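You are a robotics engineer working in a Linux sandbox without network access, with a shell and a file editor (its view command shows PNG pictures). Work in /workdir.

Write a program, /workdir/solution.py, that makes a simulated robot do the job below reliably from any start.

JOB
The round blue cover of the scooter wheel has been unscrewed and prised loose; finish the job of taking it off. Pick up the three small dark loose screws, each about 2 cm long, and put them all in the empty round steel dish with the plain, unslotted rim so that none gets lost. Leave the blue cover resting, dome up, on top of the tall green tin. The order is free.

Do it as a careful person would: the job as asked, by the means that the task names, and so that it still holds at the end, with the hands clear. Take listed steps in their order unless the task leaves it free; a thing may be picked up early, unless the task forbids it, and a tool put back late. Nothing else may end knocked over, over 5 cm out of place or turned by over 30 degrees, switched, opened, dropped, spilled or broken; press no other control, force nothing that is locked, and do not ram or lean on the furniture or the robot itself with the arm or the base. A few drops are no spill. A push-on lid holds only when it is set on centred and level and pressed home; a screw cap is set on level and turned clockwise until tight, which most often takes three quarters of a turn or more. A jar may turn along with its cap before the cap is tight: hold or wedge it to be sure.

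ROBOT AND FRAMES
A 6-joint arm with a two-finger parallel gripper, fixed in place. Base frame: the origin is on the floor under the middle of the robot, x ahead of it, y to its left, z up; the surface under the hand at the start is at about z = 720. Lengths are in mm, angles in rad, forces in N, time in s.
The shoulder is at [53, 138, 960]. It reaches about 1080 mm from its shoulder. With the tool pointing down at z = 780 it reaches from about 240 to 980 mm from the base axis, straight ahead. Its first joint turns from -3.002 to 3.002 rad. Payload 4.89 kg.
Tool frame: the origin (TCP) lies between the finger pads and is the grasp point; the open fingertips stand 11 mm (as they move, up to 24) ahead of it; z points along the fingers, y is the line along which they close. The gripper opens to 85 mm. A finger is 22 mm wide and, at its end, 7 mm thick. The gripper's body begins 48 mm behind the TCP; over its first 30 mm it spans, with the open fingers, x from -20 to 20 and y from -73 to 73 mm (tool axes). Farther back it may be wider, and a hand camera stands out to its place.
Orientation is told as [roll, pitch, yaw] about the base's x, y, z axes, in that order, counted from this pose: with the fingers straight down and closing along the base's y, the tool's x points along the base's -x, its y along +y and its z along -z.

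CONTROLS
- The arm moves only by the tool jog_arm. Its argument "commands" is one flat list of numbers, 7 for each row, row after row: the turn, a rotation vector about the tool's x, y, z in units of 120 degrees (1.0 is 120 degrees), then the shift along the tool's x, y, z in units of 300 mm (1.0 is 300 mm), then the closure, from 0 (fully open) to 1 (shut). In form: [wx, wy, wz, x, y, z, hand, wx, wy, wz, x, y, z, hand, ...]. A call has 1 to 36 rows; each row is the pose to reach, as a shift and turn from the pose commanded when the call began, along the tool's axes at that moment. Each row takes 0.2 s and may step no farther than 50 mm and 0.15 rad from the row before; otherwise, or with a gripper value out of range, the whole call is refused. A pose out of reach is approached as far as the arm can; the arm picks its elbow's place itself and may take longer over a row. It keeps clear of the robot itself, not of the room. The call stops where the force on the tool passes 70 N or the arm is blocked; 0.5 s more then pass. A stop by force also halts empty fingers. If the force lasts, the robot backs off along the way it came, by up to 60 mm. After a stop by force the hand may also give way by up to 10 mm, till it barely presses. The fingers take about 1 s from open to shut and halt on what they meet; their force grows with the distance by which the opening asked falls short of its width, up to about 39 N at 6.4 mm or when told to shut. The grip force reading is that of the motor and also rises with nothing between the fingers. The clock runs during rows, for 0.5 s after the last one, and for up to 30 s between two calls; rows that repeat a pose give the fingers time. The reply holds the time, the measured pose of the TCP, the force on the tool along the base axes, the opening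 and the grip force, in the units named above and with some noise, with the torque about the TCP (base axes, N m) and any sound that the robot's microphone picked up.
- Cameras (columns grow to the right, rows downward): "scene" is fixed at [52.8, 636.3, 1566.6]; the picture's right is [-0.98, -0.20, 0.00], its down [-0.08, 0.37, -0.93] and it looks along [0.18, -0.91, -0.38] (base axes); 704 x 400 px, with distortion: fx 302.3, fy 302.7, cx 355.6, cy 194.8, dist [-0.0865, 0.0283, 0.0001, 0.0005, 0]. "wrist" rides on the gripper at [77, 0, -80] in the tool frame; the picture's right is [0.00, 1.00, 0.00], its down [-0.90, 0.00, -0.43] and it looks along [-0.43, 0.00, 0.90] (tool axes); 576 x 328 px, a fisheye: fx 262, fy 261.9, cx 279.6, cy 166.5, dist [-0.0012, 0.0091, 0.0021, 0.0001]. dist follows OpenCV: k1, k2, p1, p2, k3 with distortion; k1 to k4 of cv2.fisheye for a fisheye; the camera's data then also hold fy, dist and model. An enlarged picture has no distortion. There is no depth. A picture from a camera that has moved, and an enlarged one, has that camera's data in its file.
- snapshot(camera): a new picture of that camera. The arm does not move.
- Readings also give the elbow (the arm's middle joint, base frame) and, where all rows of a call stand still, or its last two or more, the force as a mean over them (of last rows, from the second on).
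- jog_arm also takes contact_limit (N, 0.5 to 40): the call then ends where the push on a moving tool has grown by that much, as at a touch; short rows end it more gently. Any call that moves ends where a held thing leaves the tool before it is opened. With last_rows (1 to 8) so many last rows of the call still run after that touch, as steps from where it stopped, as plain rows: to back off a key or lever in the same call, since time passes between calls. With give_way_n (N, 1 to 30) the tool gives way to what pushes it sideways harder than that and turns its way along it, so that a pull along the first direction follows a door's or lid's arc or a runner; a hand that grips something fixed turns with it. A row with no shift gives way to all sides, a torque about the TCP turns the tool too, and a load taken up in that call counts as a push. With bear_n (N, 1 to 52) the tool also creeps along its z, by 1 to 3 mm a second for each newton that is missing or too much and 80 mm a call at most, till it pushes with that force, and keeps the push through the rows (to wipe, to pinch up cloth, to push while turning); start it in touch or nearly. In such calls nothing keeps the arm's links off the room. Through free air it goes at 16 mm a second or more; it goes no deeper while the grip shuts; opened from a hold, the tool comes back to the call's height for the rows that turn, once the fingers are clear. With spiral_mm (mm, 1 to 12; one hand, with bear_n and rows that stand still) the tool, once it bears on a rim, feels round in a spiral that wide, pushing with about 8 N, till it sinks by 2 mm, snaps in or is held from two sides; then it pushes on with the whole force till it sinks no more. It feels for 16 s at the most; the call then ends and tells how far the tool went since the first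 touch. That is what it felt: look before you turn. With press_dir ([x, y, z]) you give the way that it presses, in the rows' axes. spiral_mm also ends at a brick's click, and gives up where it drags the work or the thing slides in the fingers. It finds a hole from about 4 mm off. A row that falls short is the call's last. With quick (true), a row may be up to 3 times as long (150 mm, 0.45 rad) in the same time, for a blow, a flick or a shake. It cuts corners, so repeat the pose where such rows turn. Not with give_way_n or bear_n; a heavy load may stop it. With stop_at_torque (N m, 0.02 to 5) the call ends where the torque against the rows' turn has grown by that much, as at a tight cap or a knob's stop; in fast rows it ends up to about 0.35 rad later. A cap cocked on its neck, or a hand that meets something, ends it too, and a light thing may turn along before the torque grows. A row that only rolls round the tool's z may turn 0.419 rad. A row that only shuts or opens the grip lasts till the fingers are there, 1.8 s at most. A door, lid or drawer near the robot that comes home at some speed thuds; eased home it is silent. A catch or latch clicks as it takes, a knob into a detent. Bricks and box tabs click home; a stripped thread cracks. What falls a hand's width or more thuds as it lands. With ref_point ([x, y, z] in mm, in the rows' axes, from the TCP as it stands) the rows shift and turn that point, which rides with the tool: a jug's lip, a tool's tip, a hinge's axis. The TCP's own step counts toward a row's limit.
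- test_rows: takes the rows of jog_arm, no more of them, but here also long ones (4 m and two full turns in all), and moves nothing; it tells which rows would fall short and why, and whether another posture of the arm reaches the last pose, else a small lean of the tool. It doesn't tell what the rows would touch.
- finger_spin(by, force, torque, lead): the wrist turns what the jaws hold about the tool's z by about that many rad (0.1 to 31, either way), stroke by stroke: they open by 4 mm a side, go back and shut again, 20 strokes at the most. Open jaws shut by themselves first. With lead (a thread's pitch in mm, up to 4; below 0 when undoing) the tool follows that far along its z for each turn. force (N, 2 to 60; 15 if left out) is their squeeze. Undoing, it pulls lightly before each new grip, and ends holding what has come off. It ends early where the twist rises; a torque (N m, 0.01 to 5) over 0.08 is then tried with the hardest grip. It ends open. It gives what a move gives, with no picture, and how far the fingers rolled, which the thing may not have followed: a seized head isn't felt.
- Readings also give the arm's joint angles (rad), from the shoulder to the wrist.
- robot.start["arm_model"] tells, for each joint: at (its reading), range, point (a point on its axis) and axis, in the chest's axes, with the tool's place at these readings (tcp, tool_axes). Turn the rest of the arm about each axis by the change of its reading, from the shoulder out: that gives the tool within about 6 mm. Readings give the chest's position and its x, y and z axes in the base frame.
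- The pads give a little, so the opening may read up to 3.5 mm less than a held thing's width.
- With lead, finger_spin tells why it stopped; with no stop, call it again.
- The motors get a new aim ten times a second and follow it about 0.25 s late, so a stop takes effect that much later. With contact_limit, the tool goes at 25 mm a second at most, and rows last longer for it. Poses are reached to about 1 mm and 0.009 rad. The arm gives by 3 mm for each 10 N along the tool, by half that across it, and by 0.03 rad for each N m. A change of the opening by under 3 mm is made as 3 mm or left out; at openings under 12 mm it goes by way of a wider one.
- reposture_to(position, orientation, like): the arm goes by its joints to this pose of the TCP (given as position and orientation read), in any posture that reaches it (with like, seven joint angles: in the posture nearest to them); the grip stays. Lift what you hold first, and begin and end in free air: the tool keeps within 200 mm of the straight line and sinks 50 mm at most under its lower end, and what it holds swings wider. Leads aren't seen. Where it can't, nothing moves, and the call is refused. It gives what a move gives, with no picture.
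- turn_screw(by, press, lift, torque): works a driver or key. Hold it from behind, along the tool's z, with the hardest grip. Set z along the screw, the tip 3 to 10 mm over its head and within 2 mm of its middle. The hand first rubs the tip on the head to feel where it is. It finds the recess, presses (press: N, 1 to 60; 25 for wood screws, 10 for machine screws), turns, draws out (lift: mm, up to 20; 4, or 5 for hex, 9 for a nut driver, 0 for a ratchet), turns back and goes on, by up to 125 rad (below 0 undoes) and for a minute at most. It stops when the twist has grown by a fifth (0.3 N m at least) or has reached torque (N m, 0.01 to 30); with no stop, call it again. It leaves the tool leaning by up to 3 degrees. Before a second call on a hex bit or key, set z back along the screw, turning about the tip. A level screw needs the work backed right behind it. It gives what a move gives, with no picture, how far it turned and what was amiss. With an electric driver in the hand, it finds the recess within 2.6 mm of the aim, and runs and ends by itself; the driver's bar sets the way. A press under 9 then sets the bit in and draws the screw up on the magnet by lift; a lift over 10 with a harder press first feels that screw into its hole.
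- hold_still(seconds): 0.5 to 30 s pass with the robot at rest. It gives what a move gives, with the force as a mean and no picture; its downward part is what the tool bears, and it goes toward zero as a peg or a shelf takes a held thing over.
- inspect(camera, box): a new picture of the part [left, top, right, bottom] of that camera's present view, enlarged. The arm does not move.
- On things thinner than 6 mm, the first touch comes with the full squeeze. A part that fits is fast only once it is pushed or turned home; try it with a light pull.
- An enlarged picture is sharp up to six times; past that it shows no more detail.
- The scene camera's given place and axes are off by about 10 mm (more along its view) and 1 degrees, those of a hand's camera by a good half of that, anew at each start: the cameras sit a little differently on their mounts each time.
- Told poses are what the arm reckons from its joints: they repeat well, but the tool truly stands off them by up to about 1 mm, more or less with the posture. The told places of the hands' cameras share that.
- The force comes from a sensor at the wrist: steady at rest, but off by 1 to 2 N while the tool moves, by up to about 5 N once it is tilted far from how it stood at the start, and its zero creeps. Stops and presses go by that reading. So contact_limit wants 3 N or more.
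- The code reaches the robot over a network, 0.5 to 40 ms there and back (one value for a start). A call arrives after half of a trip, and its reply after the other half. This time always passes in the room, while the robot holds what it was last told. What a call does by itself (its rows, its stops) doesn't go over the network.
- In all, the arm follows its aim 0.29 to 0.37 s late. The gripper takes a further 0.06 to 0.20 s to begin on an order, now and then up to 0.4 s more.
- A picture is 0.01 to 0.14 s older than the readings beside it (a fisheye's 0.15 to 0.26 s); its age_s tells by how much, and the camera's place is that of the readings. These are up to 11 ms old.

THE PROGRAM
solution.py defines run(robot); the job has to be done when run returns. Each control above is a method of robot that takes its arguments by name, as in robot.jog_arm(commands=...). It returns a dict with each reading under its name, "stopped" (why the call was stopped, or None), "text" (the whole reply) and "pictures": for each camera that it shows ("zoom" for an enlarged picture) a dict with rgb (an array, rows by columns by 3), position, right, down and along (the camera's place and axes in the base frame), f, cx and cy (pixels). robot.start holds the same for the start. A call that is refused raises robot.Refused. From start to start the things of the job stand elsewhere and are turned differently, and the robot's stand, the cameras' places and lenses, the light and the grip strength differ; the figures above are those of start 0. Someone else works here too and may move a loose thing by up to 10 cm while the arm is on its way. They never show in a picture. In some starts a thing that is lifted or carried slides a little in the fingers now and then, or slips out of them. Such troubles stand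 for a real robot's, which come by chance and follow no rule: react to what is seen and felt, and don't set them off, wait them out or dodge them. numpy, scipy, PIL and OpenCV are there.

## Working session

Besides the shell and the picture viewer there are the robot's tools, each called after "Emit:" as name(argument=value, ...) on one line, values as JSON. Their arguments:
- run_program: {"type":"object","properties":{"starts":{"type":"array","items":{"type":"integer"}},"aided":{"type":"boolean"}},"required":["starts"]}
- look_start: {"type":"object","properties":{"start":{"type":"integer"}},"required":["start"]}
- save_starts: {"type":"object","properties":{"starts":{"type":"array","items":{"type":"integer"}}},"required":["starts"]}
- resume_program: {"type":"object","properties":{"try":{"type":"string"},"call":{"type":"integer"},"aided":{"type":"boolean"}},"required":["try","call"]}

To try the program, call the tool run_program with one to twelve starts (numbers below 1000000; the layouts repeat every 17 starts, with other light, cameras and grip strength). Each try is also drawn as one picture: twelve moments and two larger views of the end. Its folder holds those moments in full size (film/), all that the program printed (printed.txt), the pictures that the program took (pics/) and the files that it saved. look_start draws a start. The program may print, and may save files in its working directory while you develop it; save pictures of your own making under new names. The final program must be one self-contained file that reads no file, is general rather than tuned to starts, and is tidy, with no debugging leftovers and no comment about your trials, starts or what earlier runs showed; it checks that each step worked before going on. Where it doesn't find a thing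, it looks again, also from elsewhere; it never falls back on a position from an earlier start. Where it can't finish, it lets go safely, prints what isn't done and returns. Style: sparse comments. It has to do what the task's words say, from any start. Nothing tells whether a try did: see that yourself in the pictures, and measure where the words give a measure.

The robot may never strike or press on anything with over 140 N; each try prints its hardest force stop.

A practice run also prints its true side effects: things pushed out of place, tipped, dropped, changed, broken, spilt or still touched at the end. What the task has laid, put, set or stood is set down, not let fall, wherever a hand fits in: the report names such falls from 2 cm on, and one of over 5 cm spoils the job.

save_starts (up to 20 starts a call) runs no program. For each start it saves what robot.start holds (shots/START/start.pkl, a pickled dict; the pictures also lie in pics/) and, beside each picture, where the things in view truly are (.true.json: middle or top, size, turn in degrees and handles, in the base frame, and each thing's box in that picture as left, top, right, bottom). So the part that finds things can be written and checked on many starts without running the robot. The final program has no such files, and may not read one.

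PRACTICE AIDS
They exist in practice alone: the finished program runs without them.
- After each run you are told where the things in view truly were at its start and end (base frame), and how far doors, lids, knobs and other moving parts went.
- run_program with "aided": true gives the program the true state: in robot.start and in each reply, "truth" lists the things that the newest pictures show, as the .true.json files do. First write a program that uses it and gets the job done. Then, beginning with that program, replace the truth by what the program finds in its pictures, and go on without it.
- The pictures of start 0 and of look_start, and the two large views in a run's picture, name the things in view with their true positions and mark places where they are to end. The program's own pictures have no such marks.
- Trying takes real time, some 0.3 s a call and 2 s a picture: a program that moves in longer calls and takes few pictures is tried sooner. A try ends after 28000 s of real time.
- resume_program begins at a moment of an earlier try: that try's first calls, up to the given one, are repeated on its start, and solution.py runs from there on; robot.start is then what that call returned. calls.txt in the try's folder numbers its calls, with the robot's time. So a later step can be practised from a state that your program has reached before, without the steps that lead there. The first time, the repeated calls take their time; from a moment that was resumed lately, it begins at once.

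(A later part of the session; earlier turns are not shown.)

Emit:
run_program(starts=[120,121,122,123,124,125,126,127,128,129,130,131])

```text
start 120: the program ran to its end; ended at 204 s after 115 calls; force stops 0; side effects: none; picture: runs/031_start120/film.png
truly, at the start (base frame, mm): cover screw middle [863.0, 184.0, 860.0], turned -118.0 degrees; steel parts dish middle [569.0, 51.0, 741.0], turned 177.0 degrees; wheel cover middle [500.0, -290.0, 824.0], turned -90.0 degrees; grease tin middle [511.0, -729.0, 809.0], turned 96.0 degrees
truly, at the end (base frame, mm): cover screw middle [544.0, 33.0, 744.0], turned -112.0 degrees; steel parts dish middle [569.0, 51.0, 741.0], turned 177.0 degrees; cover screw middle [600.0, 52.0, 744.0], turned 110.0 degrees; cover screw middle [559.0, 81.0, 744.0], turned -167.0 degrees; wheel cover middle [516.0, -732.0, 901.0], turned -89.0 degrees; grease tin middle [511.0, -729.0, 809.0], turned 96.0 degrees; scooter wheel middle [620.0, -350.0, 767.0], turned -90.0 degrees
Done: the screws are in the dish and the cover rests on the tin.

start 121: the program ran to its end; ended at 209 s after 115 calls; force stops 0; side effects: none; picture: runs/031_start121/film.png
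truly, at the start (base frame, mm): steel parts dish middle [578.0, -19.0, 741.0], turned 87.0 degrees; wheel cover middle [500.0, -290.0, 824.0], turned -90.0 degrees; grease tin middle [549.0, -753.0, 809.0], turned -1.0 degrees
truly, at the end (base frame, mm): cover screw middle [553.0, -37.0, 744.0], turned 145.0 degrees; steel parts dish middle [578.0, -19.0, 741.0], turned 87.0 degrees; cover screw middle [568.0, 8.0, 744.0], turned 64.0 degrees; cover screw middle [609.0, -20.0, 744.0], turned -38.0 degrees; wheel cover middle [553.0, -763.0, 903.0], turned -92.0 degrees; grease tin middle [549.0, -753.0, 809.0], turned -1.0 degrees; scooter wheel middle [620.0, -350.0, 767.0], turned -90.0 degrees
truly, parts that move: wheel axle turns from 0 (shut) to 360 (open) degrees: 0 at the start, 0 to 0 on the way, 0 at the end
Done: the screws are in the dish and the cover rests on the tin.

start 122: the program ran to its end; ended at 212 s after 115 calls; force stops 0; side effects: none; picture: runs/031_start122/film.png
truly, at the start (base frame, mm): cover screw middle [910.0, -73.0, 860.0], turned -88.0 degrees; steel parts dish middle [741.0, -1.0, 741.0], turned 24.0 degrees; cover screw middle [881.0, -69.0, 860.0], turned -123.0 degrees; cover screw middle [879.0, 66.0, 860.0], turned -97.0 degrees; wheel cover middle [500.0, -340.0, 824.0], turned -90.0 degrees; grease tin middle [505.0, -755.0, 809.0], turned -92.0 degrees; spark plug middle [791.0, 251.0, 926.0], turned -90.0 degrees
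truly, at the end (base frame, mm): cover screw middle [771.0, -2.0, 744.0], turned -80.0 degrees; steel parts dish middle [741.0, -1.0, 741.0], turned 24.0 degrees; cover screw middle [731.0, 27.0, 744.0], turned -118.0 degrees; cover screw middle [716.0, -19.0, 744.0], turned -103.0 degrees; wheel cover middle [505.0, -756.0, 901.0], turned -88.0 degrees; grease tin middle [505.0, -755.0, 809.0], turned -92.0 degrees; scooter wheel middle [620.0, -400.0, 767.0], turned -90.0 degrees
Done: the screws are in the dish and the cover rests on the tin.

start 123: the program ran to its end; ended at 211 s after 118 calls; force stops 0; side effects: none; picture: runs/031_start123/film.png
truly, at the start (base frame, mm): steel parts dish middle [739.0, 76.0, 741.0], turned -174.0 degrees; wheel cover middle [500.0, -290.0, 824.0], turned -90.0 degrees; grease tin middle [507.0, -672.0, 809.0], turned 179.0 degrees
truly, at the end (base frame, mm): cover screw middle [715.0, 57.0, 744.0], turned 155.0 degrees; steel parts dish middle [739.0, 76.0, 741.0], turned -174.0 degrees; cover screw middle [730.0, 104.0, 744.0], turned 119.0 degrees; cover screw middle [769.0, 76.0, 744.0], turned -14.0 degrees; wheel cover middle [507.0, -672.0, 901.0], turned -90.0 degrees; grease tin middle [507.0, -672.0, 809.0], turned 179.0 degrees; scooter wheel middle [620.0, -350.0, 767.0], turned -90.0 degrees
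Done: the screws are in the dish and the cover rests on the tin.

start 124: the program ran to its end; ended at 227 s after 131 calls; force stops 0; side effects: none; picture: runs/031_start124/film.png
truly, at the start (base frame, mm): cover screw middle [943.0, 92.0, 860.0], turned -151.0 degrees; steel parts dish middle [783.0, 1.0, 741.0], turned -69.0 degrees; cover screw middle [982.0, 158.0, 860.0], turned -71.0 degrees; cover screw middle [896.0, 76.0, 860.0], turned -46.0 degrees; wheel cover middle [550.0, -290.0, 824.0], turned -90.0 degrees; grease tin middle [568.0, -685.0, 809.0], turned -2.0 degrees; spark plug middle [841.0, 301.0, 926.0], turned -90.0 degrees
truly, at the end (base frame, mm): cover screw middle [813.0, 3.0, 744.0], turned -157.0 degrees; steel parts dish middle [783.0, 1.0, 741.0], turned -69.0 degrees; cover screw middle [770.0, 29.0, 744.0], turned -77.0 degrees; cover screw middle [782.0, -13.0, 739.0], turned 79.0 degrees; wheel cover middle [568.0, -686.0, 901.0], turned -87.0 degrees; grease tin middle [568.0, -685.0, 809.0], turned -2.0 degrees; scooter wheel middle [670.0, -350.0, 767.0], turned -90.0 degrees
Done: the screws are in the dish and the cover rests on the tin.

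start 125: the program ran to its end; ended at 221 s after 117 calls; force stops 0; side effects: none; picture: runs/031_start125/film.png
truly, at the start (base frame, mm): steel parts dish middle [535.0, 33.0, 741.0], turned 78.0 degrees; cover screw middle [834.0, 120.0, 860.0], turned -133.0 degrees; cover screw middle [855.0, 72.0, 860.0], turned 110.0 degrees; wheel cover middle [500.0, -340.0, 824.0], turned -90.0 degrees; grease tin middle [550.0, -750.0, 809.0], turned -90.0 degrees; scooter wheel middle [620.0, -400.0, 767.0], turned -90.0 degrees; screwdriver middle [874.0, -235.0, 865.0], turned 6.0 degrees
truly, at the end (base frame, mm): cover screw middle [512.0, 14.0, 744.0], turned 144.0 degrees; steel parts dish middle [535.0, 33.0, 741.0], turned 78.0 degrees; cover screw middle [527.0, 60.0, 744.0], turned -129.0 degrees; cover screw middle [566.0, 32.0, 744.0], turned 109.0 degrees; wheel cover middle [550.0, -751.0, 901.0], turned -87.0 degrees; grease tin middle [550.0, -750.0, 809.0], turned -90.0 degrees; scooter wheel middle [620.0, -400.0, 767.0], turned -90.0 degrees
Done: the screws are in the dish and the cover rests on the tin.

start 126: the program ran to its end; ended at 229 s after 131 calls; force stops 0; side effects: none; picture: runs/031_start126/film.png
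truly, at the start (base frame, mm): cover screw middle [953.0, -94.0, 860.0], turned -115.0 degrees; steel parts dish middle [694.0, -67.0, 741.0], turned 4.0 degrees; cover screw middle [919.0, -74.0, 860.0], turned -176.0 degrees; wheel cover middle [550.0, -340.0, 824.0], turned -90.0 degrees; grease tin middle [578.0, -715.0, 809.0], turned 92.0 degrees; spark plug middle [841.0, 251.0, 926.0], turned -90.0 degrees
truly, at the end (base frame, mm): cover screw middle [722.0, -67.0, 744.0], turned -112.0 degrees; steel parts dish middle [694.0, -67.0, 741.0], turned 4.0 degrees; cover screw middle [670.0, -87.0, 739.0], turned 73.0 degrees; cover screw middle [683.0, -39.0, 744.0], turned -175.0 degrees; wheel cover middle [578.0, -716.0, 901.0], turned -87.0 degrees; grease tin middle [578.0, -715.0, 809.0], turned 92.0 degrees; scooter wheel middle [670.0, -400.0, 767.0], turned -90.0 degrees
truly, parts that move: wheel axle turns from 0 (shut) to 360 (open) degrees: 0 at the start, 0 to 0 on the way, 0 at the end
Done: the screws are in the dish and the cover rests on the tin.

start 127: the program ran to its end; ended at 233 s after 135 calls; force stops 0; side effects: none; picture: runs/031_start127/film.png
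truly, at the start (base frame, mm): steel parts dish middle [793.0, 65.0, 741.0], turned 161.0 degrees; wheel cover middle [550.0, -290.0, 824.0], turned -90.0 degrees; grease tin middle [554.0, -713.0, 809.0], turned -9.0 degrees; scooter wheel middle [670.0, -350.0, 767.0], turned -90.0 degrees
truly, at the end (base frame, mm): cover screw middle [784.0, 93.0, 744.0], turned 14.0 degrees; steel parts dish middle [793.0, 65.0, 741.0], turned 161.0 degrees; cover screw middle [823.0, 65.0, 744.0], turned -129.0 degrees; cover screw middle [791.0, 50.0, 739.0], turned 130.0 degrees; wheel cover middle [558.0, -717.0, 902.0], turned -90.0 degrees; grease tin middle [554.0, -713.0, 809.0], turned -9.0 degrees; scooter wheel middle [670.0, -350.0, 767.0], turned -90.0 degrees
truly, parts that move: wheel axle turns from 0 (shut) to 360 (open) degrees: 0 at the start, 0 to 0 on the way, 0 at the end
Done: the screws are in the dish and the cover rests on the tin.

start 128: the program ran to its end; ended at 209 s after 117 calls; force stops 0; side effects: none; picture: runs/031_start128/film.png
truly, at the start (base frame, mm): cover screw middle [895.0, 85.0, 860.0], turned 18.0 degrees; steel parts dish middle [710.0, -62.0, 741.0], turned -7.0 degrees; cover screw middle [800.0, -80.0, 860.0], turned -145.0 degrees; cover screw middle [813.0, -2.0, 860.0], turned 73.0 degrees; wheel cover middle [450.0, -340.0, 824.0], turned -90.0 degrees; grease tin middle [498.0, -768.0, 809.0], turned 177.0 degrees; screwdriver middle [824.0, -235.0, 865.0], turned 6.0 degrees; scooter wheel middle [570.0, -400.0, 767.0], turned -90.0 degrees
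truly, at the end (base frame, mm): cover screw middle [684.0, -78.0, 744.0], turned 9.0 degrees; steel parts dish middle [710.0, -62.0, 741.0], turned -7.0 degrees; cover screw middle [742.0, -62.0, 744.0], turned -156.0 degrees; cover screw middle [699.0, -33.0, 744.0], turned 69.0 degrees; wheel cover middle [498.0, -781.0, 903.0], turned -91.0 degrees; grease tin middle [498.0, -768.0, 809.0], turned 177.0 degrees; scooter wheel middle [570.0, -400.0, 767.0], turned -90.0 degrees
Done: the screws are in the dish and the cover rests on the tin.

start 129: the program ran to its end; ended at 200 s after 117 calls; force stops 0; side effects: none; picture: runs/031_start129/film.png
truly, at the start (base frame, mm): steel parts dish middle [621.0, -19.0, 741.0], turned 167.0 degrees; wheel cover middle [550.0, -340.0, 824.0], turned -90.0 degrees; grease tin middle [578.0, -764.0, 809.0], turned -160.0 degrees; scooter wheel middle [670.0, -400.0, 767.0], turned -90.0 degrees
truly, at the end (base frame, mm): cover screw middle [596.0, -37.0, 744.0], turned -42.0 degrees; steel parts dish middle [621.0, -19.0, 741.0], turned 167.0 degrees; cover screw middle [611.0, 8.0, 744.0], turned -17.0 degrees; cover screw middle [649.0, -19.0, 744.0], turned -130.0 degrees; wheel cover middle [578.0, -765.0, 901.0], turned -87.0 degrees; grease tin middle [578.0, -764.0, 809.0], turned -160.0 degrees; scooter wheel middle [670.0, -400.0, 767.0], turned -90.0 degrees
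Done: the screws are in the dish and the cover rests on the tin.

start 130: the program ran to its end; ended at 201 s after 117 calls; force stops 0; side effects: none; picture: runs/031_start130/film.png
truly, at the start (base frame, mm): cover screw middle [894.0, 16.0, 860.0], turned 5.0 degrees; steel parts dish middle [737.0, 51.0, 741.0], turned -180.0 degrees; cover screw middle [854.0, 145.0, 860.0], turned -171.0 degrees; cover screw middle [911.0, 78.0, 860.0], turned 29.0 degrees; wheel cover middle [500.0, -240.0, 824.0], turned -90.0 degrees; grease tin middle [521.0, -637.0, 809.0], turned 37.0 degrees; scooter wheel middle [620.0, -300.0, 767.0], turned -90.0 degrees
truly, at the end (base frame, mm): cover screw middle [727.0, 79.0, 744.0], turned 9.0 degrees; steel parts dish middle [737.0, 51.0, 741.0], turned -180.0 degrees; cover screw middle [767.0, 49.0, 744.0], turned -177.0 degrees; cover screw middle [712.0, 32.0, 744.0], turned 28.0 degrees; wheel cover middle [521.0, -638.0, 901.0], turned -90.0 degrees; grease tin middle [521.0, -637.0, 809.0], turned 37.0 degrees; scooter wheel middle [620.0, -300.0, 767.0], turned -90.0 degrees
Done: the screws are in the dish and the cover rests on the tin.

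start 131: the program ran to its end; ended at 208 s after 110 calls; force stops 0; side effects: none; picture: runs/031_start131/film.png
truly, at the start (base frame, mm): cover screw middle [863.0, 38.0, 860.0], turned 98.0 degrees; steel parts dish middle [740.0, 63.0, 741.0], turned 117.0 degrees; cover screw middle [842.0, 147.0, 860.0], turned 163.0 degrees; wheel cover middle [500.0, -290.0, 824.0], turned -90.0 degrees; grease tin middle [513.0, -722.0, 809.0], turned 12.0 degrees; spark plug middle [791.0, 301.0, 926.0], turned -90.0 degrees
truly, at the end (base frame, mm): cover screw middle [764.0, 79.0, 744.0], turned 102.0 degrees; steel parts dish middle [740.0, 63.0, 741.0], turned 117.0 degrees; cover screw middle [731.0, 93.0, 744.0], turned 170.0 degrees; cover screw middle [777.0, 33.0, 739.0], turned -174.0 degrees; wheel cover middle [516.0, -732.0, 902.0], turned -93.0 degrees; grease tin middle [513.0, -722.0, 809.0], turned 12.0 degrees; scooter wheel middle [620.0, -350.0, 767.0], turned -90.0 degrees
truly, parts that move: wheel axle turns from 0 (shut) to 360 (open) degrees: 0 at the start, 0 to 0 on the way, 0 at the end
Done: the screws are in the dish and the cover rests on the tin.
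```

View /workdir/runs/031_start128/film.png

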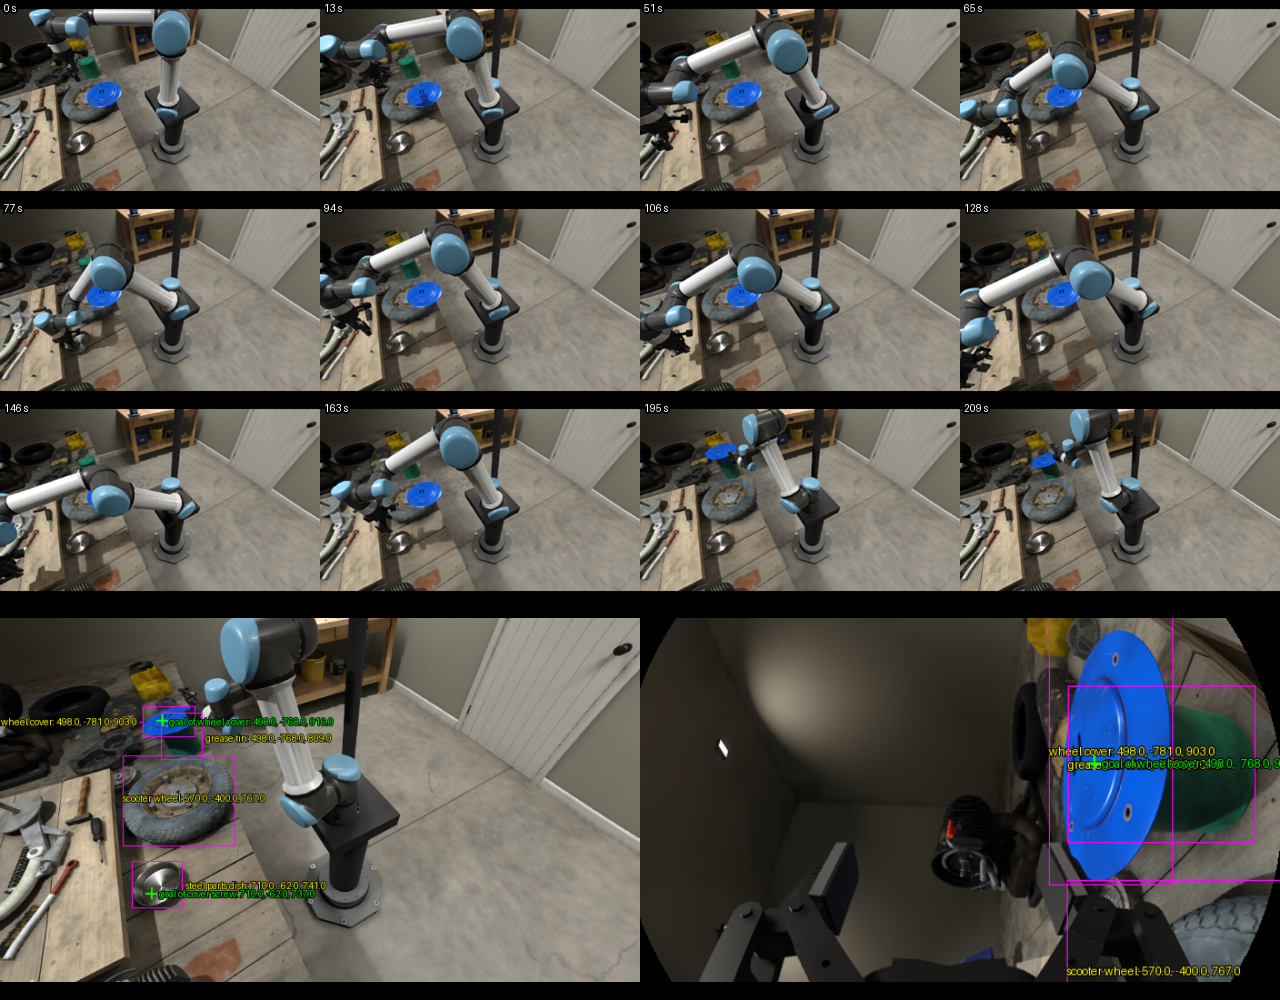

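```bash
cd /workdir && ls runs/031_start124 && for s in 124 126 127; do echo == $s; cat runs/031_start$s/printed.txt | tail -5; done
```

```text
calls.txt
film
film.png
pics
printed.txt
solution.py
== 124
Done: the screws are in the dish and the cover rests on the tin.
== 126
Done: the screws are in the dish and the cover rests on the tin.
== 127
Done: the screws are in the dish and the cover rests on the tin.
```

```bash
cd /workdir && sed -n 1,140p runs/031_start124/calls.txt | cut -c1-150 | sed -n 20,105p
```

```text
20 46.1 s jog_arm
21 48.4 s jog_arm
22 48.5 s inspect
23 52.0 s jog_arm
24 52.0 s inspect
25 54.5 s jog_arm
26 56.8 s jog_arm
27 56.8 s inspect
28 58.5 s jog_arm
29 60.8 s jog_arm
30 60.8 s inspect
31 64.3 s jog_arm
32 64.3 s inspect
33 66.7 s jog_arm
34 68.9 s jog_arm
35 68.9 s inspect
36 72.5 s jog_arm
37 73.9 s jog_arm
38 75.7 s jog_arm
39 77.9 s jog_arm
40 79.7 s jog_arm
41 81.1 s jog_arm
42 82.8 s jog_arm
43 82.8 s snapshot
44 84.2 s jog_arm
45 86.1 s jog_arm
46 87.1 s jog_arm
47 89.4 s jog_arm
48 91.2 s jog_arm
49 93.1 s jog_arm
50 93.1 s snapshot
51 94.5 s jog_arm
52 94.5 s inspect
53 96.3 s jog_arm
54 98.8 s jog_arm
55 98.8 s inspect
56 102.3 s jog_arm
57 102.4 s inspect
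58 105.3 s jog_arm
59 107.6 s jog_arm
60 107.6 s inspect
61 111.1 s jog_arm
62 112.3 s jog_arm
63 114.2 s jog_arm
64 117.0 s jog_arm
65 118.4 s jog_arm
66 120.0 s jog_arm
67 120.0 s snapshot
68 121.5 s jog_arm
69 123.3 s jog_arm
70 124.5 s jog_arm
71 126.7 s jog_arm
72 128.4 s jog_arm
73 130.0 s jog_arm
74 130.1 s snapshot
75 131.4 s jog_arm
76 131.4 s inspect
77 133.7 s jog_arm
78 136.0 s jog_arm
79 136.0 s snapshot
80 139.5 s jog_arm
81 139.5 s snapshot
82 141.8 s jog_arm
83 141.8 s snapshot
84 147.3 s jog_arm
85 147.4 s inspect
86 150.9 s jog_arm
87 150.9 s inspect
88 153.1 s jog_arm
89 157.5 s jog_arm
90 157.5 s inspect
91 161.1 s jog_arm
92 162.5 s jog_arm
93 164.3 s jog_arm
94 168.1 s jog_arm
95 169.6 s jog_arm
96 171.2 s jog_arm
97 171.2 s snapshot
98 172.7 s jog_arm
99 174.5 s jog_arm
100 175.7 s jog_arm
101 178.0 s jog_arm
102 179.6 s jog_arm
103 181.3 s jog_arm
104 181.3 s snapshot
105 182.7 s jog_arm
```

Emit:
run_program(starts=[5011,5012,5013,5014,5015,5016,5017,5018,5019,5020,5021,5022])

```text
start 5011: the program ran to its end; ended at 210 s after 118 calls; force stops 0; side effects: none; picture: runs/032_start5011/film.png
truly, at the start (base frame, mm): steel parts dish middle [707.0, 115.0, 741.0], turned -71.0 degrees; wheel cover middle [500.0, -240.0, 824.0], turned -90.0 degrees; grease tin middle [528.0, -648.0, 809.0], turned 0.0 degrees; screwdriver middle [874.0, -135.0, 865.0], turned 6.0 degrees; scooter wheel middle [620.0, -300.0, 767.0], turned -90.0 degrees
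truly, at the end (base frame, mm): cover screw middle [735.0, 114.0, 744.0], turned -154.0 degrees; steel parts dish middle [707.0, 115.0, 741.0], turned -70.0 degrees; cover screw middle [683.0, 96.0, 744.0], turned 45.0 degrees; cover screw middle [698.0, 145.0, 744.0], turned 159.0 degrees; wheel cover middle [528.0, -649.0, 901.0], turned -90.0 degrees; grease tin middle [528.0, -648.0, 809.0], turned 0.0 degrees; scooter wheel middle [620.0, -300.0, 767.0], turned -90.0 degrees
Done: the screws are in the dish and the cover rests on the tin.

start 5012: the program ran to its end; ended at 467 s after 230 calls; force stops 0; side effects: none; picture: runs/032_start5012/film.png
truly, at the start (base frame, mm): cover screw middle [891.0, -41.0, 860.0], turned -37.0 degrees; steel parts dish middle [709.0, 11.0, 741.0], turned -4.0 degrees; cover screw middle [899.0, -5.0, 860.0], turned 135.0 degrees; wheel cover middle [550.0, -340.0, 824.0], turned -90.0 degrees; grease tin middle [556.0, -733.0, 809.0], turned -88.0 degrees; scooter wheel middle [670.0, -400.0, 767.0], turned -90.0 degrees
truly, at the end (base frame, mm): steel parts dish middle [709.0, 11.0, 741.0], turned -4.0 degrees; wheel cover middle [556.0, -734.0, 901.0], turned -89.0 degrees; grease tin middle [556.0, -733.0, 809.0], turned -88.0 degrees; scooter wheel middle [670.0, -400.0, 767.0], turned -90.0 degrees
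truly, parts that move: wheel axle turns from 0 (shut) to 360 (open) degrees: 0 at the start, 0 to 0 on the way, 0 at the end
Gave up a step: no other loose screw was found.
Not done: only 2 of 3 screws are in the dish.

start 5013: the program ran to its end; ended at 253 s after 134 calls; force stops 0; side effects: none; picture: runs/032_start5013/film.png
truly, at the start (base frame, mm): steel parts dish middle [555.0, 118.0, 741.0], turned 126.0 degrees; cover screw middle [844.0, 237.0, 860.0], turned 170.0 degrees; wheel cover middle [500.0, -240.0, 824.0], turned -90.0 degrees; grease tin middle [516.0, -649.0, 809.0], turned -91.0 degrees; scooter wheel middle [620.0, -300.0, 767.0], turned -90.0 degrees
truly, at the end (base frame, mm): cover screw middle [584.0, 117.0, 744.0], turned -93.0 degrees; steel parts dish middle [555.0, 118.0, 741.0], turned 126.0 degrees; cover screw middle [530.0, 100.0, 744.0], turned 177.0 degrees; cover screw middle [547.0, 147.0, 739.0], turned 139.0 degrees; wheel cover middle [517.0, -656.0, 902.0], turned -87.0 degrees; grease tin middle [516.0, -649.0, 809.0], turned -91.0 degrees; scooter wheel middle [620.0, -300.0, 767.0], turned -90.0 degrees
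Done: the screws are in the dish and the cover rests on the tin.

start 5014: the program ran to its end; ended at 211 s after 114 calls; force stops 0; side effects: none; picture: runs/032_start5014/film.png
truly, at the start (base frame, mm): cover screw middle [940.0, 137.0, 860.0], turned 62.0 degrees; steel parts dish middle [646.0, -2.0, 741.0], turned -94.0 degrees; cover screw middle [855.0, 46.0, 860.0], turned 11.0 degrees; cover screw middle [868.0, -19.0, 860.0], turned 65.0 degrees; wheel cover middle [500.0, -290.0, 824.0], turned -90.0 degrees; grease tin middle [509.0, -691.0, 809.0], turned 89.0 degrees; spark plug middle [791.0, 301.0, 926.0], turned -90.0 degrees; screwdriver middle [874.0, -185.0, 865.0], turned 6.0 degrees
truly, at the end (base frame, mm): cover screw middle [636.0, 27.0, 744.0], turned 53.0 degrees; steel parts dish middle [646.0, -2.0, 741.0], turned -94.0 degrees; cover screw middle [676.0, -2.0, 744.0], turned 8.0 degrees; cover screw middle [619.0, -19.0, 744.0], turned 20.0 degrees; wheel cover middle [509.0, -691.0, 901.0], turned -90.0 degrees; grease tin middle [509.0, -691.0, 809.0], turned 89.0 degrees; scooter wheel middle [620.0, -350.0, 767.0], turned -90.0 degrees
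Done: the screws are in the dish and the cover rests on the tin.

start 5015: the program ran to its end; ended at 248 s after 133 calls; force stops 0; side effects: none; picture: runs/032_start5015/film.png
truly, at the start (base frame, mm): steel parts dish middle [649.0, -28.0, 741.0], turned -17.0 degrees; wheel cover middle [500.0, -290.0, 824.0], turned -90.0 degrees; grease tin middle [510.0, -752.0, 809.0], turned -175.0 degrees; spark plug middle [791.0, 301.0, 926.0], turned -90.0 degrees
truly, at the end (base frame, mm): cover screw middle [678.0, -28.0, 744.0], turned 136.0 degrees; steel parts dish middle [649.0, -28.0, 741.0], turned -17.0 degrees; cover screw middle [621.0, -47.0, 739.0], turned 98.0 degrees; cover screw middle [639.0, 1.0, 744.0], turned -52.0 degrees; wheel cover middle [510.0, -753.0, 901.0], turned -90.0 degrees; grease tin middle [510.0, -752.0, 809.0], turned -175.0 degrees; scooter wheel middle [620.0, -350.0, 767.0], turned -90.0 degrees
Done: the screws are in the dish and the cover rests on the tin.

start 5016: the program ran to its end; ended at 236 s after 116 calls; force stops 0; side effects: none; picture: runs/032_start5016/film.png
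truly, at the start (base frame, mm): cover screw middle [863.0, 184.0, 860.0], turned -118.0 degrees; steel parts dish middle [569.0, 51.0, 741.0], turned 177.0 degrees; cover screw middle [900.0, 47.0, 860.0], turned 107.0 degrees; cover screw middle [859.0, 134.0, 860.0], turned -165.0 degrees; wheel cover middle [500.0, -290.0, 824.0], turned -90.0 degrees; grease tin middle [511.0, -729.0, 809.0], turned 96.0 degrees; spark plug middle [791.0, 301.0, 926.0], turned -90.0 degrees
truly, at the end (base frame, mm): cover screw middle [543.0, 33.0, 744.0], turned 178.0 degrees; steel parts dish middle [569.0, 51.0, 741.0], turned 177.0 degrees; cover screw middle [599.0, 51.0, 744.0], turned 109.0 degrees; cover screw middle [560.0, 79.0, 744.0], turned -168.0 degrees; wheel cover middle [511.0, -733.0, 901.0], turned -91.0 degrees; grease tin middle [511.0, -729.0, 809.0], turned 96.0 degrees; scooter wheel middle [620.0, -350.0, 767.0], turned -90.0 degrees
Done: the screws are in the dish and the cover rests on the tin.

start 5017: the program ran to its end; ended at 235 s after 133 calls; force stops 0; side effects: none; picture: runs/032_start5017/film.png
truly, at the start (base frame, mm): steel parts dish middle [578.0, -19.0, 741.0], turned 87.0 degrees; wheel cover middle [500.0, -290.0, 824.0], turned -90.0 degrees; grease tin middle [549.0, -753.0, 809.0], turned -1.0 degrees; scooter wheel middle [620.0, -350.0, 767.0], turned -90.0 degrees; screwdriver middle [874.0, -185.0, 865.0], turned 6.0 degrees
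truly, at the end (base frame, mm): cover screw middle [568.0, 11.0, 744.0], turned 145.0 degrees; steel parts dish middle [578.0, -19.0, 741.0], turned 87.0 degrees; cover screw middle [550.0, -39.0, 739.0], turned 52.0 degrees; cover screw middle [608.0, -18.0, 744.0], turned -39.0 degrees; wheel cover middle [549.0, -755.0, 901.0], turned -90.0 degrees; grease tin middle [549.0, -753.0, 809.0], turned -1.0 degrees; scooter wheel middle [620.0, -350.0, 767.0], turned -90.0 degrees
truly, parts that move: wheel axle turns from 0 (shut) to 360 (open) degrees: 0 at the start, 0 to 0 on the way, 0 at the end
Done: the screws are in the dish and the cover rests on the tin.

start 5018: the program ran to its end; ended at 238 s after 131 calls; force stops 0; side effects: none; picture: runs/032_start5018/film.png
truly, at the start (base frame, mm): steel parts dish middle [741.0, -1.0, 741.0], turned 24.0 degrees; cover screw middle [879.0, 66.0, 860.0], turned -97.0 degrees; wheel cover middle [500.0, -340.0, 824.0], turned -90.0 degrees; grease tin middle [505.0, -755.0, 809.0], turned -92.0 degrees
truly, at the end (base frame, mm): cover screw middle [713.0, -2.0, 739.0], turned -54.0 degrees; steel parts dish middle [741.0, -1.0, 741.0], turned 24.0 degrees; cover screw middle [778.0, -6.0, 739.0], turned -68.0 degrees; cover screw middle [749.0, 26.0, 744.0], turned -102.0 degrees; wheel cover middle [506.0, -759.0, 902.0], turned -88.0 degrees; grease tin middle [505.0, -755.0, 809.0], turned -92.0 degrees; scooter wheel middle [620.0, -400.0, 767.0], turned -90.0 degrees
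truly, parts that move: wheel axle turns from 0 (shut) to 360 (open) degrees: 0 at the start, 0 to 0 on the way, 0 at the end
Done: the screws are in the dish and the cover rests on the tin.

start 5019: the program ran to its end; ended at 212 s after 117 calls; force stops 0; side effects: none; picture: runs/032_start5019/film.png
truly, at the start (base frame, mm): steel parts dish middle [739.0, 76.0, 741.0], turned -174.0 degrees; wheel cover middle [500.0, -290.0, 824.0], turned -90.0 degrees; grease tin middle [507.0, -672.0, 809.0], turned 179.0 degrees; scooter wheel middle [620.0, -350.0, 767.0], turned -90.0 degrees
truly, at the end (base frame, mm): cover screw middle [708.0, 77.0, 744.0], turned 155.0 degrees; steel parts dish middle [739.0, 76.0, 741.0], turned -174.0 degrees; cover screw middle [736.0, 113.0, 739.0], turned 75.0 degrees; cover screw middle [768.0, 77.0, 744.0], turned -14.0 degrees; wheel cover middle [507.0, -672.0, 901.0], turned -90.0 degrees; grease tin middle [507.0, -672.0, 809.0], turned 179.0 degrees; scooter wheel middle [620.0, -350.0, 767.0], turned -90.0 degrees
Done: the screws are in the dish and the cover rests on the tin.

start 5020: the program ran to its end; ended at 228 s after 129 calls; force stops 0; side effects: none; picture: runs/032_start5020/film.png
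truly, at the start (base frame, mm): cover screw middle [943.0, 92.0, 860.0], turned -151.0 degrees; steel parts dish middle [783.0, 1.0, 741.0], turned -69.0 degrees; cover screw middle [982.0, 158.0, 860.0], turned -71.0 degrees; cover screw middle [896.0, 76.0, 860.0], turned -46.0 degrees; wheel cover middle [550.0, -290.0, 824.0], turned -90.0 degrees; grease tin middle [568.0, -685.0, 809.0], turned -2.0 degrees; spark plug middle [841.0, 301.0, 926.0], turned -90.0 degrees
truly, at the end (base frame, mm): cover screw middle [755.0, -18.0, 739.0], turned 94.0 degrees; steel parts dish middle [783.0, 1.0, 741.0], turned -69.0 degrees; cover screw middle [820.0, -2.0, 739.0], turned -95.0 degrees; cover screw middle [773.0, 29.0, 744.0], turned -47.0 degrees; wheel cover middle [567.0, -688.0, 901.0], turned -90.0 degrees; grease tin middle [568.0, -685.0, 809.0], turned -2.0 degrees; scooter wheel middle [670.0, -350.0, 767.0], turned -90.0 degrees
Done: the screws are in the dish and the cover rests on the tin.

start 5021: the program ran to its end; ended at 200 s after 113 calls; force stops 0; side effects: none; picture: runs/032_start5021/film.png
truly, at the start (base frame, mm): steel parts dish middle [535.0, 33.0, 741.0], turned 78.0 degrees; cover screw middle [834.0, 120.0, 860.0], turned -133.0 degrees; wheel cover middle [500.0, -340.0, 824.0], turned -90.0 degrees; grease tin middle [550.0, -750.0, 809.0], turned -90.0 degrees; scooter wheel middle [620.0, -400.0, 767.0], turned -90.0 degrees
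truly, at the end (base frame, mm): cover screw middle [579.0, 18.0, 739.0], turned 104.0 degrees; steel parts dish middle [535.0, 33.0, 741.0], turned 78.0 degrees; cover screw middle [568.0, 32.0, 744.0], turned -127.0 degrees; cover screw middle [524.0, 61.0, 744.0], turned 108.0 degrees; wheel cover middle [553.0, -753.0, 902.0], turned -87.0 degrees; grease tin middle [550.0, -750.0, 809.0], turned -90.0 degrees; scooter wheel middle [620.0, -400.0, 767.0], turned -90.0 degrees
Done: the screws are in the dish and the cover rests on the tin.

start 5022: the program ran to its end; ended at 213 s after 113 calls; force stops 0; side effects: none; picture: runs/032_start5022/film.png
truly, at the start (base frame, mm): steel parts dish middle [694.0, -67.0, 741.0], turned 4.0 degrees; cover screw middle [978.0, 95.0, 860.0], turned 61.0 degrees; cover screw middle [919.0, -74.0, 860.0], turned -176.0 degrees; wheel cover middle [550.0, -340.0, 824.0], turned -90.0 degrees; grease tin middle [578.0, -715.0, 809.0], turned 92.0 degrees
truly, at the end (base frame, mm): cover screw middle [723.0, -67.0, 744.0], turned -114.0 degrees; steel parts dish middle [694.0, -67.0, 741.0], turned 4.0 degrees; cover screw middle [682.0, -39.0, 744.0], turned 49.0 degrees; cover screw middle [668.0, -86.0, 744.0], turned -177.0 degrees; wheel cover middle [578.0, -716.0, 901.0], turned -90.0 degrees; grease tin middle [578.0, -715.0, 809.0], turned 92.0 degrees; scooter wheel middle [670.0, -400.0, 767.0], turned -90.0 degrees
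truly, parts that move: wheel axle turns from 0 (shut) to 360 (open) degrees: 0 at the start, 0 to 0 on the way, 0 at the end
Done: the screws are in the dish and the cover rests on the tin.
```

View /workdir/runs/032_start5012/film.png

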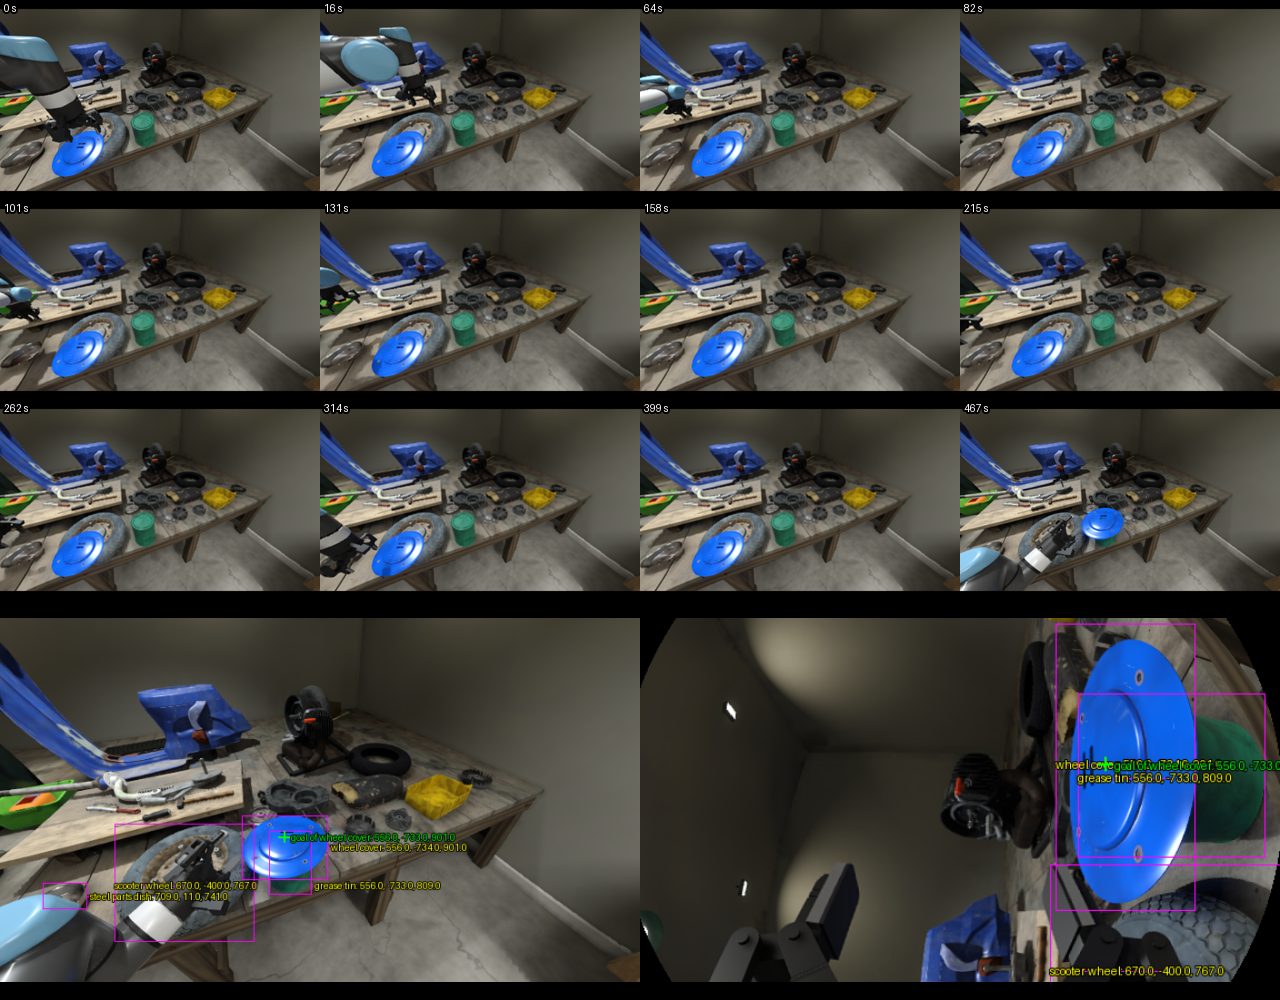

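```bash
cd /workdir && cp solution.py final_v1.py && ls runs/032_start5012 runs/032_start5012/pics | head -150 | tr '\n' ' '; echo; awk '{printf "%s:%s:%s ", $1, $2, substr($4,1,4)}' runs/032_start5012/calls.txt; echo; cat pics.py; cat summ.py
```

```text
runs/032_start5012: calls.txt film film.png pics printed.txt solution.py  runs/032_start5012/pics: 000_scene.json 000_scene.png 000_wrist.json 000_wrist.png 004_wrist.json 004_wrist.png 006_wrist.json 006_wrist.png 009_wrist.json 009_wrist.png 011_wrist.json 011_wrist.png 014_wrist.json 014_wrist.png 016_wrist.json 016_wrist.png 018_wrist.json 018_wrist.png 021_wrist.json 021_wrist.png 023_wrist.json 023_wrist.png 027_zoom.json 027_zoom.png 030_zoom.json 030_zoom.png 033_zoom.json 033_zoom.png 043_wrist.json 043_wrist.png 052_wrist.json 052_wrist.png 054_zoom.json 054_zoom.png 058_zoom.json 058_zoom.png 060_zoom.json 060_zoom.png 064_zoom.json 064_zoom.png 073_wrist.json 073_wrist.png 075_zoom.json 075_zoom.png 078_zoom.json 078_zoom.png 080_zoom.json 080_zoom.png 084_zoom.json 084_zoom.png 087_zoom.json 087_zoom.png 090_zoom.json 090_zoom.png 102_wrist.json 102_wrist.png 104_zoom.json 104_zoom.png 107_zoom.json 107_zoom.png 109_zoom.json 109_zoom.png 113_wrist.json 113_wrist.png 115_wrist.json 115_wrist.png 117_wrist.json 117_wrist.png 120_zoom.json 120_zoom.png 122_zoom.json 122_zoom.png 124_zoom.json 124_zoom.png 128_wrist.json 128_wrist.png 130_wrist.json 130_wrist.png 132_wrist.json 132_wrist.png 135_wrist.json 135_wrist.png 137_wrist.json 137_wrist.png 139_wrist.json 139_wrist.png 142_wrist.json 142_wrist.png 144_wrist.json 144_wrist.png 146_wrist.json 146_wrist.png 148_zoom.json 148_zoom.png 151_zoom.json 151_zoom.png 153_zoom.json 153_zoom.png 155_wrist.json 155_wrist.png 157_wrist.json 157_wrist.png 159_wrist.json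 159_wrist.png 162_wrist.json 162_wrist.png 164_wrist.json 164_wrist.png 166_wrist.json 166_wrist.png 169_wrist.json 169_wrist.png 171_wrist.json 171_wrist.png 173_wrist.json 173_wrist.png 176_wrist.json 176_wrist.png 178_wrist.json 178_wrist.png 180_wrist.json 180_wrist.png 183_zoom.json 183_zoom.png 185_zoom.json 185_zoom.png 187_zoom.json 187_zoom.png 189_zoom.json 189_zoom.png 191_zoom.json 191_zoom.png 194_wrist.json 194_wrist.png 196_wrist.json 196_wrist.png 198_wrist.json 198_wrist.png 200_wrist.json 200_wrist.png 203_wrist.json 
1:1.2:jog_ 2:5.0:jog_ 3:5.1:snap 4:8.1:jog_ 5:8.1:snap 6:11.1:jog_ 7:11.1:snap 8:13.8:jog_ 9:13.8:snap 10:16.4:jog_ 11:16.4:snap 12:19.0:jog_ 13:19.1:snap 14:21.3:jog_ 15:21.3:snap 16:23.7:jog_ 17:23.7:snap 18:25.3:jog_ 19:25.4:snap 20:49.8:jog_ 21:52.2:jog_ 22:52.2:insp 23:55.7:jog_ 24:55.7:insp 25:57.9:jog_ 26:60.1:jog_ 27:60.1:insp 28:63.5:jog_ 29:64.9:jog_ 30:66.7:jog_ 31:68.4:jog_ 32:70.4:jog_ 33:72.0:jog_ 34:73.7:jog_ 35:73.7:snap 36:75.1:jog_ 37:76.9:jog_ 38:78.1:jog_ 39:80.3:jog_ 40:82.1:jog_ 41:83.8:jog_ 42:83.8:snap 43:85.1:jog_ 44:85.1:insp 45:87.0:jog_ 46:89.5:jog_ 47:89.5:insp 48:92.9:jog_ 49:93.0:insp 50:95.1:jog_ 51:97.4:jog_ 52:97.4:insp 53:100.8:jog_ 54:102.2:jog_ 55:104.0:jog_ 56:106.0:jog_ 57:108.0:jog_ 58:109.4:jog_ 59:109.4:snap 60:110.8:jog_ 61:110.8:insp 62:114.4:jog_ 63:114.4:insp 64:120.3:jog_ 65:120.3:insp 66:123.4:jog_ 67:127.3:jog_ 68:127.3:insp 69:130.8:jog_ 70:130.8:insp 71:133.1:jog_ 72:135.4:jog_ 73:135.4:insp 74:138.9:jog_ 75:140.3:jog_ 76:142.1:jog_ 77:144.8:jog_ 78:146.0:jog_ 79:147.5:jog_ 80:149.3:jog_ 81:151.1:jog_ 82:152.7:jog_ 83:152.8:snap 84:154.1:jog_ 85:154.1:insp 86:157.8:jog_ 87:157.8:insp 88:162.9:jog_ 89:163.0:insp 90:165.3:jog_ 91:167.4:jog_ 92:167.4:snap 93:170.9:jog_ 94:170.9:snap 95:174.5:jog_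 96:174.6:snap 97:183.9:jog_ 98:183.9:insp 99:187.4:jog_ 100:187.4:insp 101:190.8:jog_ 102:190.9:insp 103:192.7:jog_ 104:198.6:jog_ 105:198.6:snap 106:202.1:jog_ 107:202.1:snap 108:205.5:jog_ 109:205.5:snap 110:214.8:jog_ 111:214.8:snap 112:218.2:jog_ 113:218.2:snap 114:221.7:jog_ 115:221.7:snap 116:227.4:jog_ 117:227.4:snap 118:230.9:jog_ 119:230.9:snap 120:233.2:jog_ 121:233.2:snap 122:239.2:jog_ 123:239.2:insp 124:242.7:jog_ 125:242.7:insp 126:245.7:jog_ 127:245.7:insp 128:249.0:jog_ 129:249.0:snap 130:252.5:jog_ 131:252.5:snap 132:254.8:jog_ 133:254.8:snap 134:262.2:jog_ 135:262.2:snap 136:265.7:jog_ 137:265.7:snap 138:269.3:jog_ 139:269.3:snap 140:278.7:jog_ 141:278.7:snap 142:282.1:jog_ 143:282.2:snap 144:285.6:jog_ 145:285.6:snap 146:297.3:jog_ 147:297.3:snap 148:300.8:jog_ 149:300.8:snap 150:304.2:jog_ 151:304.2:snap 152:313.6:jog_ 153:313.6:insp 154:317.0:jog_ 155:317.1:insp 156:320.5:jog_ 157:320.5:insp 158:323.1:jog_ 159:323.1:insp 160:326.6:jog_ 161:326.6:insp 162:330.8:jog_ 163:330.8:snap 164:334.3:jog_ 165:334.3:snap 166:337.7:jog_ 167:337.8:snap 168:347.3:jog_ 169:347.3:snap 170:350.7:jog_ 171:350.7:snap 172:354.2:jog_ 173:354.2:snap 174:362.1:jog_ 175:362.1:snap 176:365.7:jog_ 177:365.7:snap 178:369.2:jog_ 179:369.2:snap 180:378.0:jog_ 181:378.1:snap 182:381.5:jog_ 183:381.5:snap 184:385.0:jog_ 185:385.0:snap 186:392.5:jog_ 187:392.5:insp 188:396.0:jog_ 189:396.0:insp 190:398.6:jog_ 191:398.6:insp 192:402.0:jog_ 193:402.0:insp 194:406.5:jog_ 195:406.5:snap 196:410.0:jog_ 197:410.0:snap 198:413.7:jog_ 199:413.7:snap 200:417.1:jog_ 201:417.1:snap 202:420.9:jog_ 203:420.9:snap 204:423.5:jog_ 205:423.6:snap 206:428.5:jog_ 207:433.9:repo 208:434.7:jog_ 209:435.9:jog_ 210:435.9:snap 211:437.5:jog_ 212:437.5:snap 213:437.9:test 214:439.7:jog_ 215:441.7:jog_ 216:444.5:jog_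 217:447.7:jog_ 218:448.9:jog_ 219:453.4:jog_ 220:453.4:snap 221:455.3:jog_ 222:457.1:jog_ 223:458.3:jog_ 224:460.5:jog_ 225:462.1:jog_ 226:463.7:jog_ 227:464.9:jog_ 228:464.9:snap 229:466.6:jog_ 230:466.6:snap 
import sys, pickle, numpy as np, cv2
from PIL import Image
# pics.py run out cols width idx...
run, out, cols, w = sys.argv[1], sys.argv[2], int(sys.argv[3]), int(sys.argv[4])
L = pickle.load(open(f'runs/{run}/log.pkl','rb'))
ims=[]
for i in map(int, sys.argv[5:]):
    im = np.ascontiguousarray(L[i]['pic']['rgb']); s=w/im.shape[1]
    im = cv2.resize(im,None,fx=s,fy=s,interpolation=cv2.INTER_CUBIC)
    cv2.putText(im,f'#{i}',(5,18),0,0.6,(255,0,0),2); ims.append(im)
H=max(i.shape[0] for i in ims); rows=(len(ims)+cols-1)//cols
M=np.zeros((rows*H,cols*w,3),np.uint8)
for k,im in enumerate(ims): M[k//cols*H:k//cols*H+im.shape[0],k%cols*w:k%cols*w+im.shape[1]]=im[:,:w]
Image.fromarray(M).save(out)
import sys,re,glob
for d in sorted(glob.glob(f'runs/{sys.argv[1]}_*'),key=lambda d:int(d.split('start')[1])):
    L=open(d+'/notes.txt').read().split('\n'); out=[]
    for l in L:
        w=l.split()
        if len(w)<3: continue
        t,k=w[0],w[2]
        if k=='confirm': out.append(f"c{w[-1]}{w[-2] if w[-2] in 'LSI' else 'S' if w[-2]=='None' else 'L'}")
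        elif k=='short' and 'changed by' in l and max(abs(float(a)-float(b)) for a,b in zip(*[v.split() for v in re.findall(r'\[(.*?)\]',l)[:2]]))>4: out.append('TOUCH@'+t)
        elif k=='hover' and float(w[-1])<0.6: out.append(f'HOVER{w[-1]}')
        elif k=='closed': out.append(f'g{float(w[-1]):.1f}')
        elif 'left the tool' in l: out.append(f'SLIP@{t}{re.findall(r"\[.*?\]",l)[1]}')
        elif k=='short' and 'limit' in l: out.append('FORCE@'+t)
        elif k=='short' and 'changed by' not in l: out.append('short@'+t)
        elif k=='tight': out.append('t')
        elif k=='no': out.append('NOGRASP')
        elif k=='DROPPED': out.append('D')
        elif k=='stored': out.append(f'={w[3]}/{w[4]}')
        elif k=='set' and w[4]=='False': out.append('NOSET')
        elif k=='pinched': out.append(f'| P{float(w[-1]):.1f}')
        elif k=='held': out.append(f'h{float(w[-1]):.1f}')
        elif k=='result' and abs(float(w[-2]))<50: out.append('R'+re.findall(r"\[.*?\]",l)[0]+w[-1])
    print(d.split('start')[1].rjust(4),' '.join(out))
```

```bash
cd /workdir && cat > rp.py <<'EOF'
import sys, glob, numpy as np, cv2
from PIL import Image
run, out, cols, w = sys.argv[1], sys.argv[2], int(sys.argv[3]), int(sys.argv[4])
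ims=[]
for i in sys.argv[5:]:
    f=[p for p in glob.glob(f'runs/{run}/pics/{int(i):03d}_*.png') if 'scene' not in p][0]
    im=np.array(Image.open(f).convert('RGB')); s=w/im.shape[1]
    im=cv2.resize(im,None,fx=s,fy=s,interpolation=cv2.INTER_CUBIC)
    cv2.putText(im,f'#{i}',(5,18),0,0.6,(255,0,0),2); ims.append(im)
H=max(i.shape[0] for i in ims); rows=(len(ims)+cols-1)//cols
M=np.zeros((rows*H,cols*w,3),np.uint8)
for k,im in enumerate(ims): M[k//cols*H:k//cols*H+im.shape[0],k%cols*w:k%cols*w+im.shape[1]]=im[:,:w]
Image.fromarray(M).save(out)
EOF
python3 rp.py 032_start5012 v/a.png 5 280 27 30 33 54 58 60 64 75 78 80 84 87 90 104 107 109 120 122 124 148
python3 rp.py 032_start5012 v/b.png 2 720 73 102 113 115 117 128
```

```text
(no output)
```

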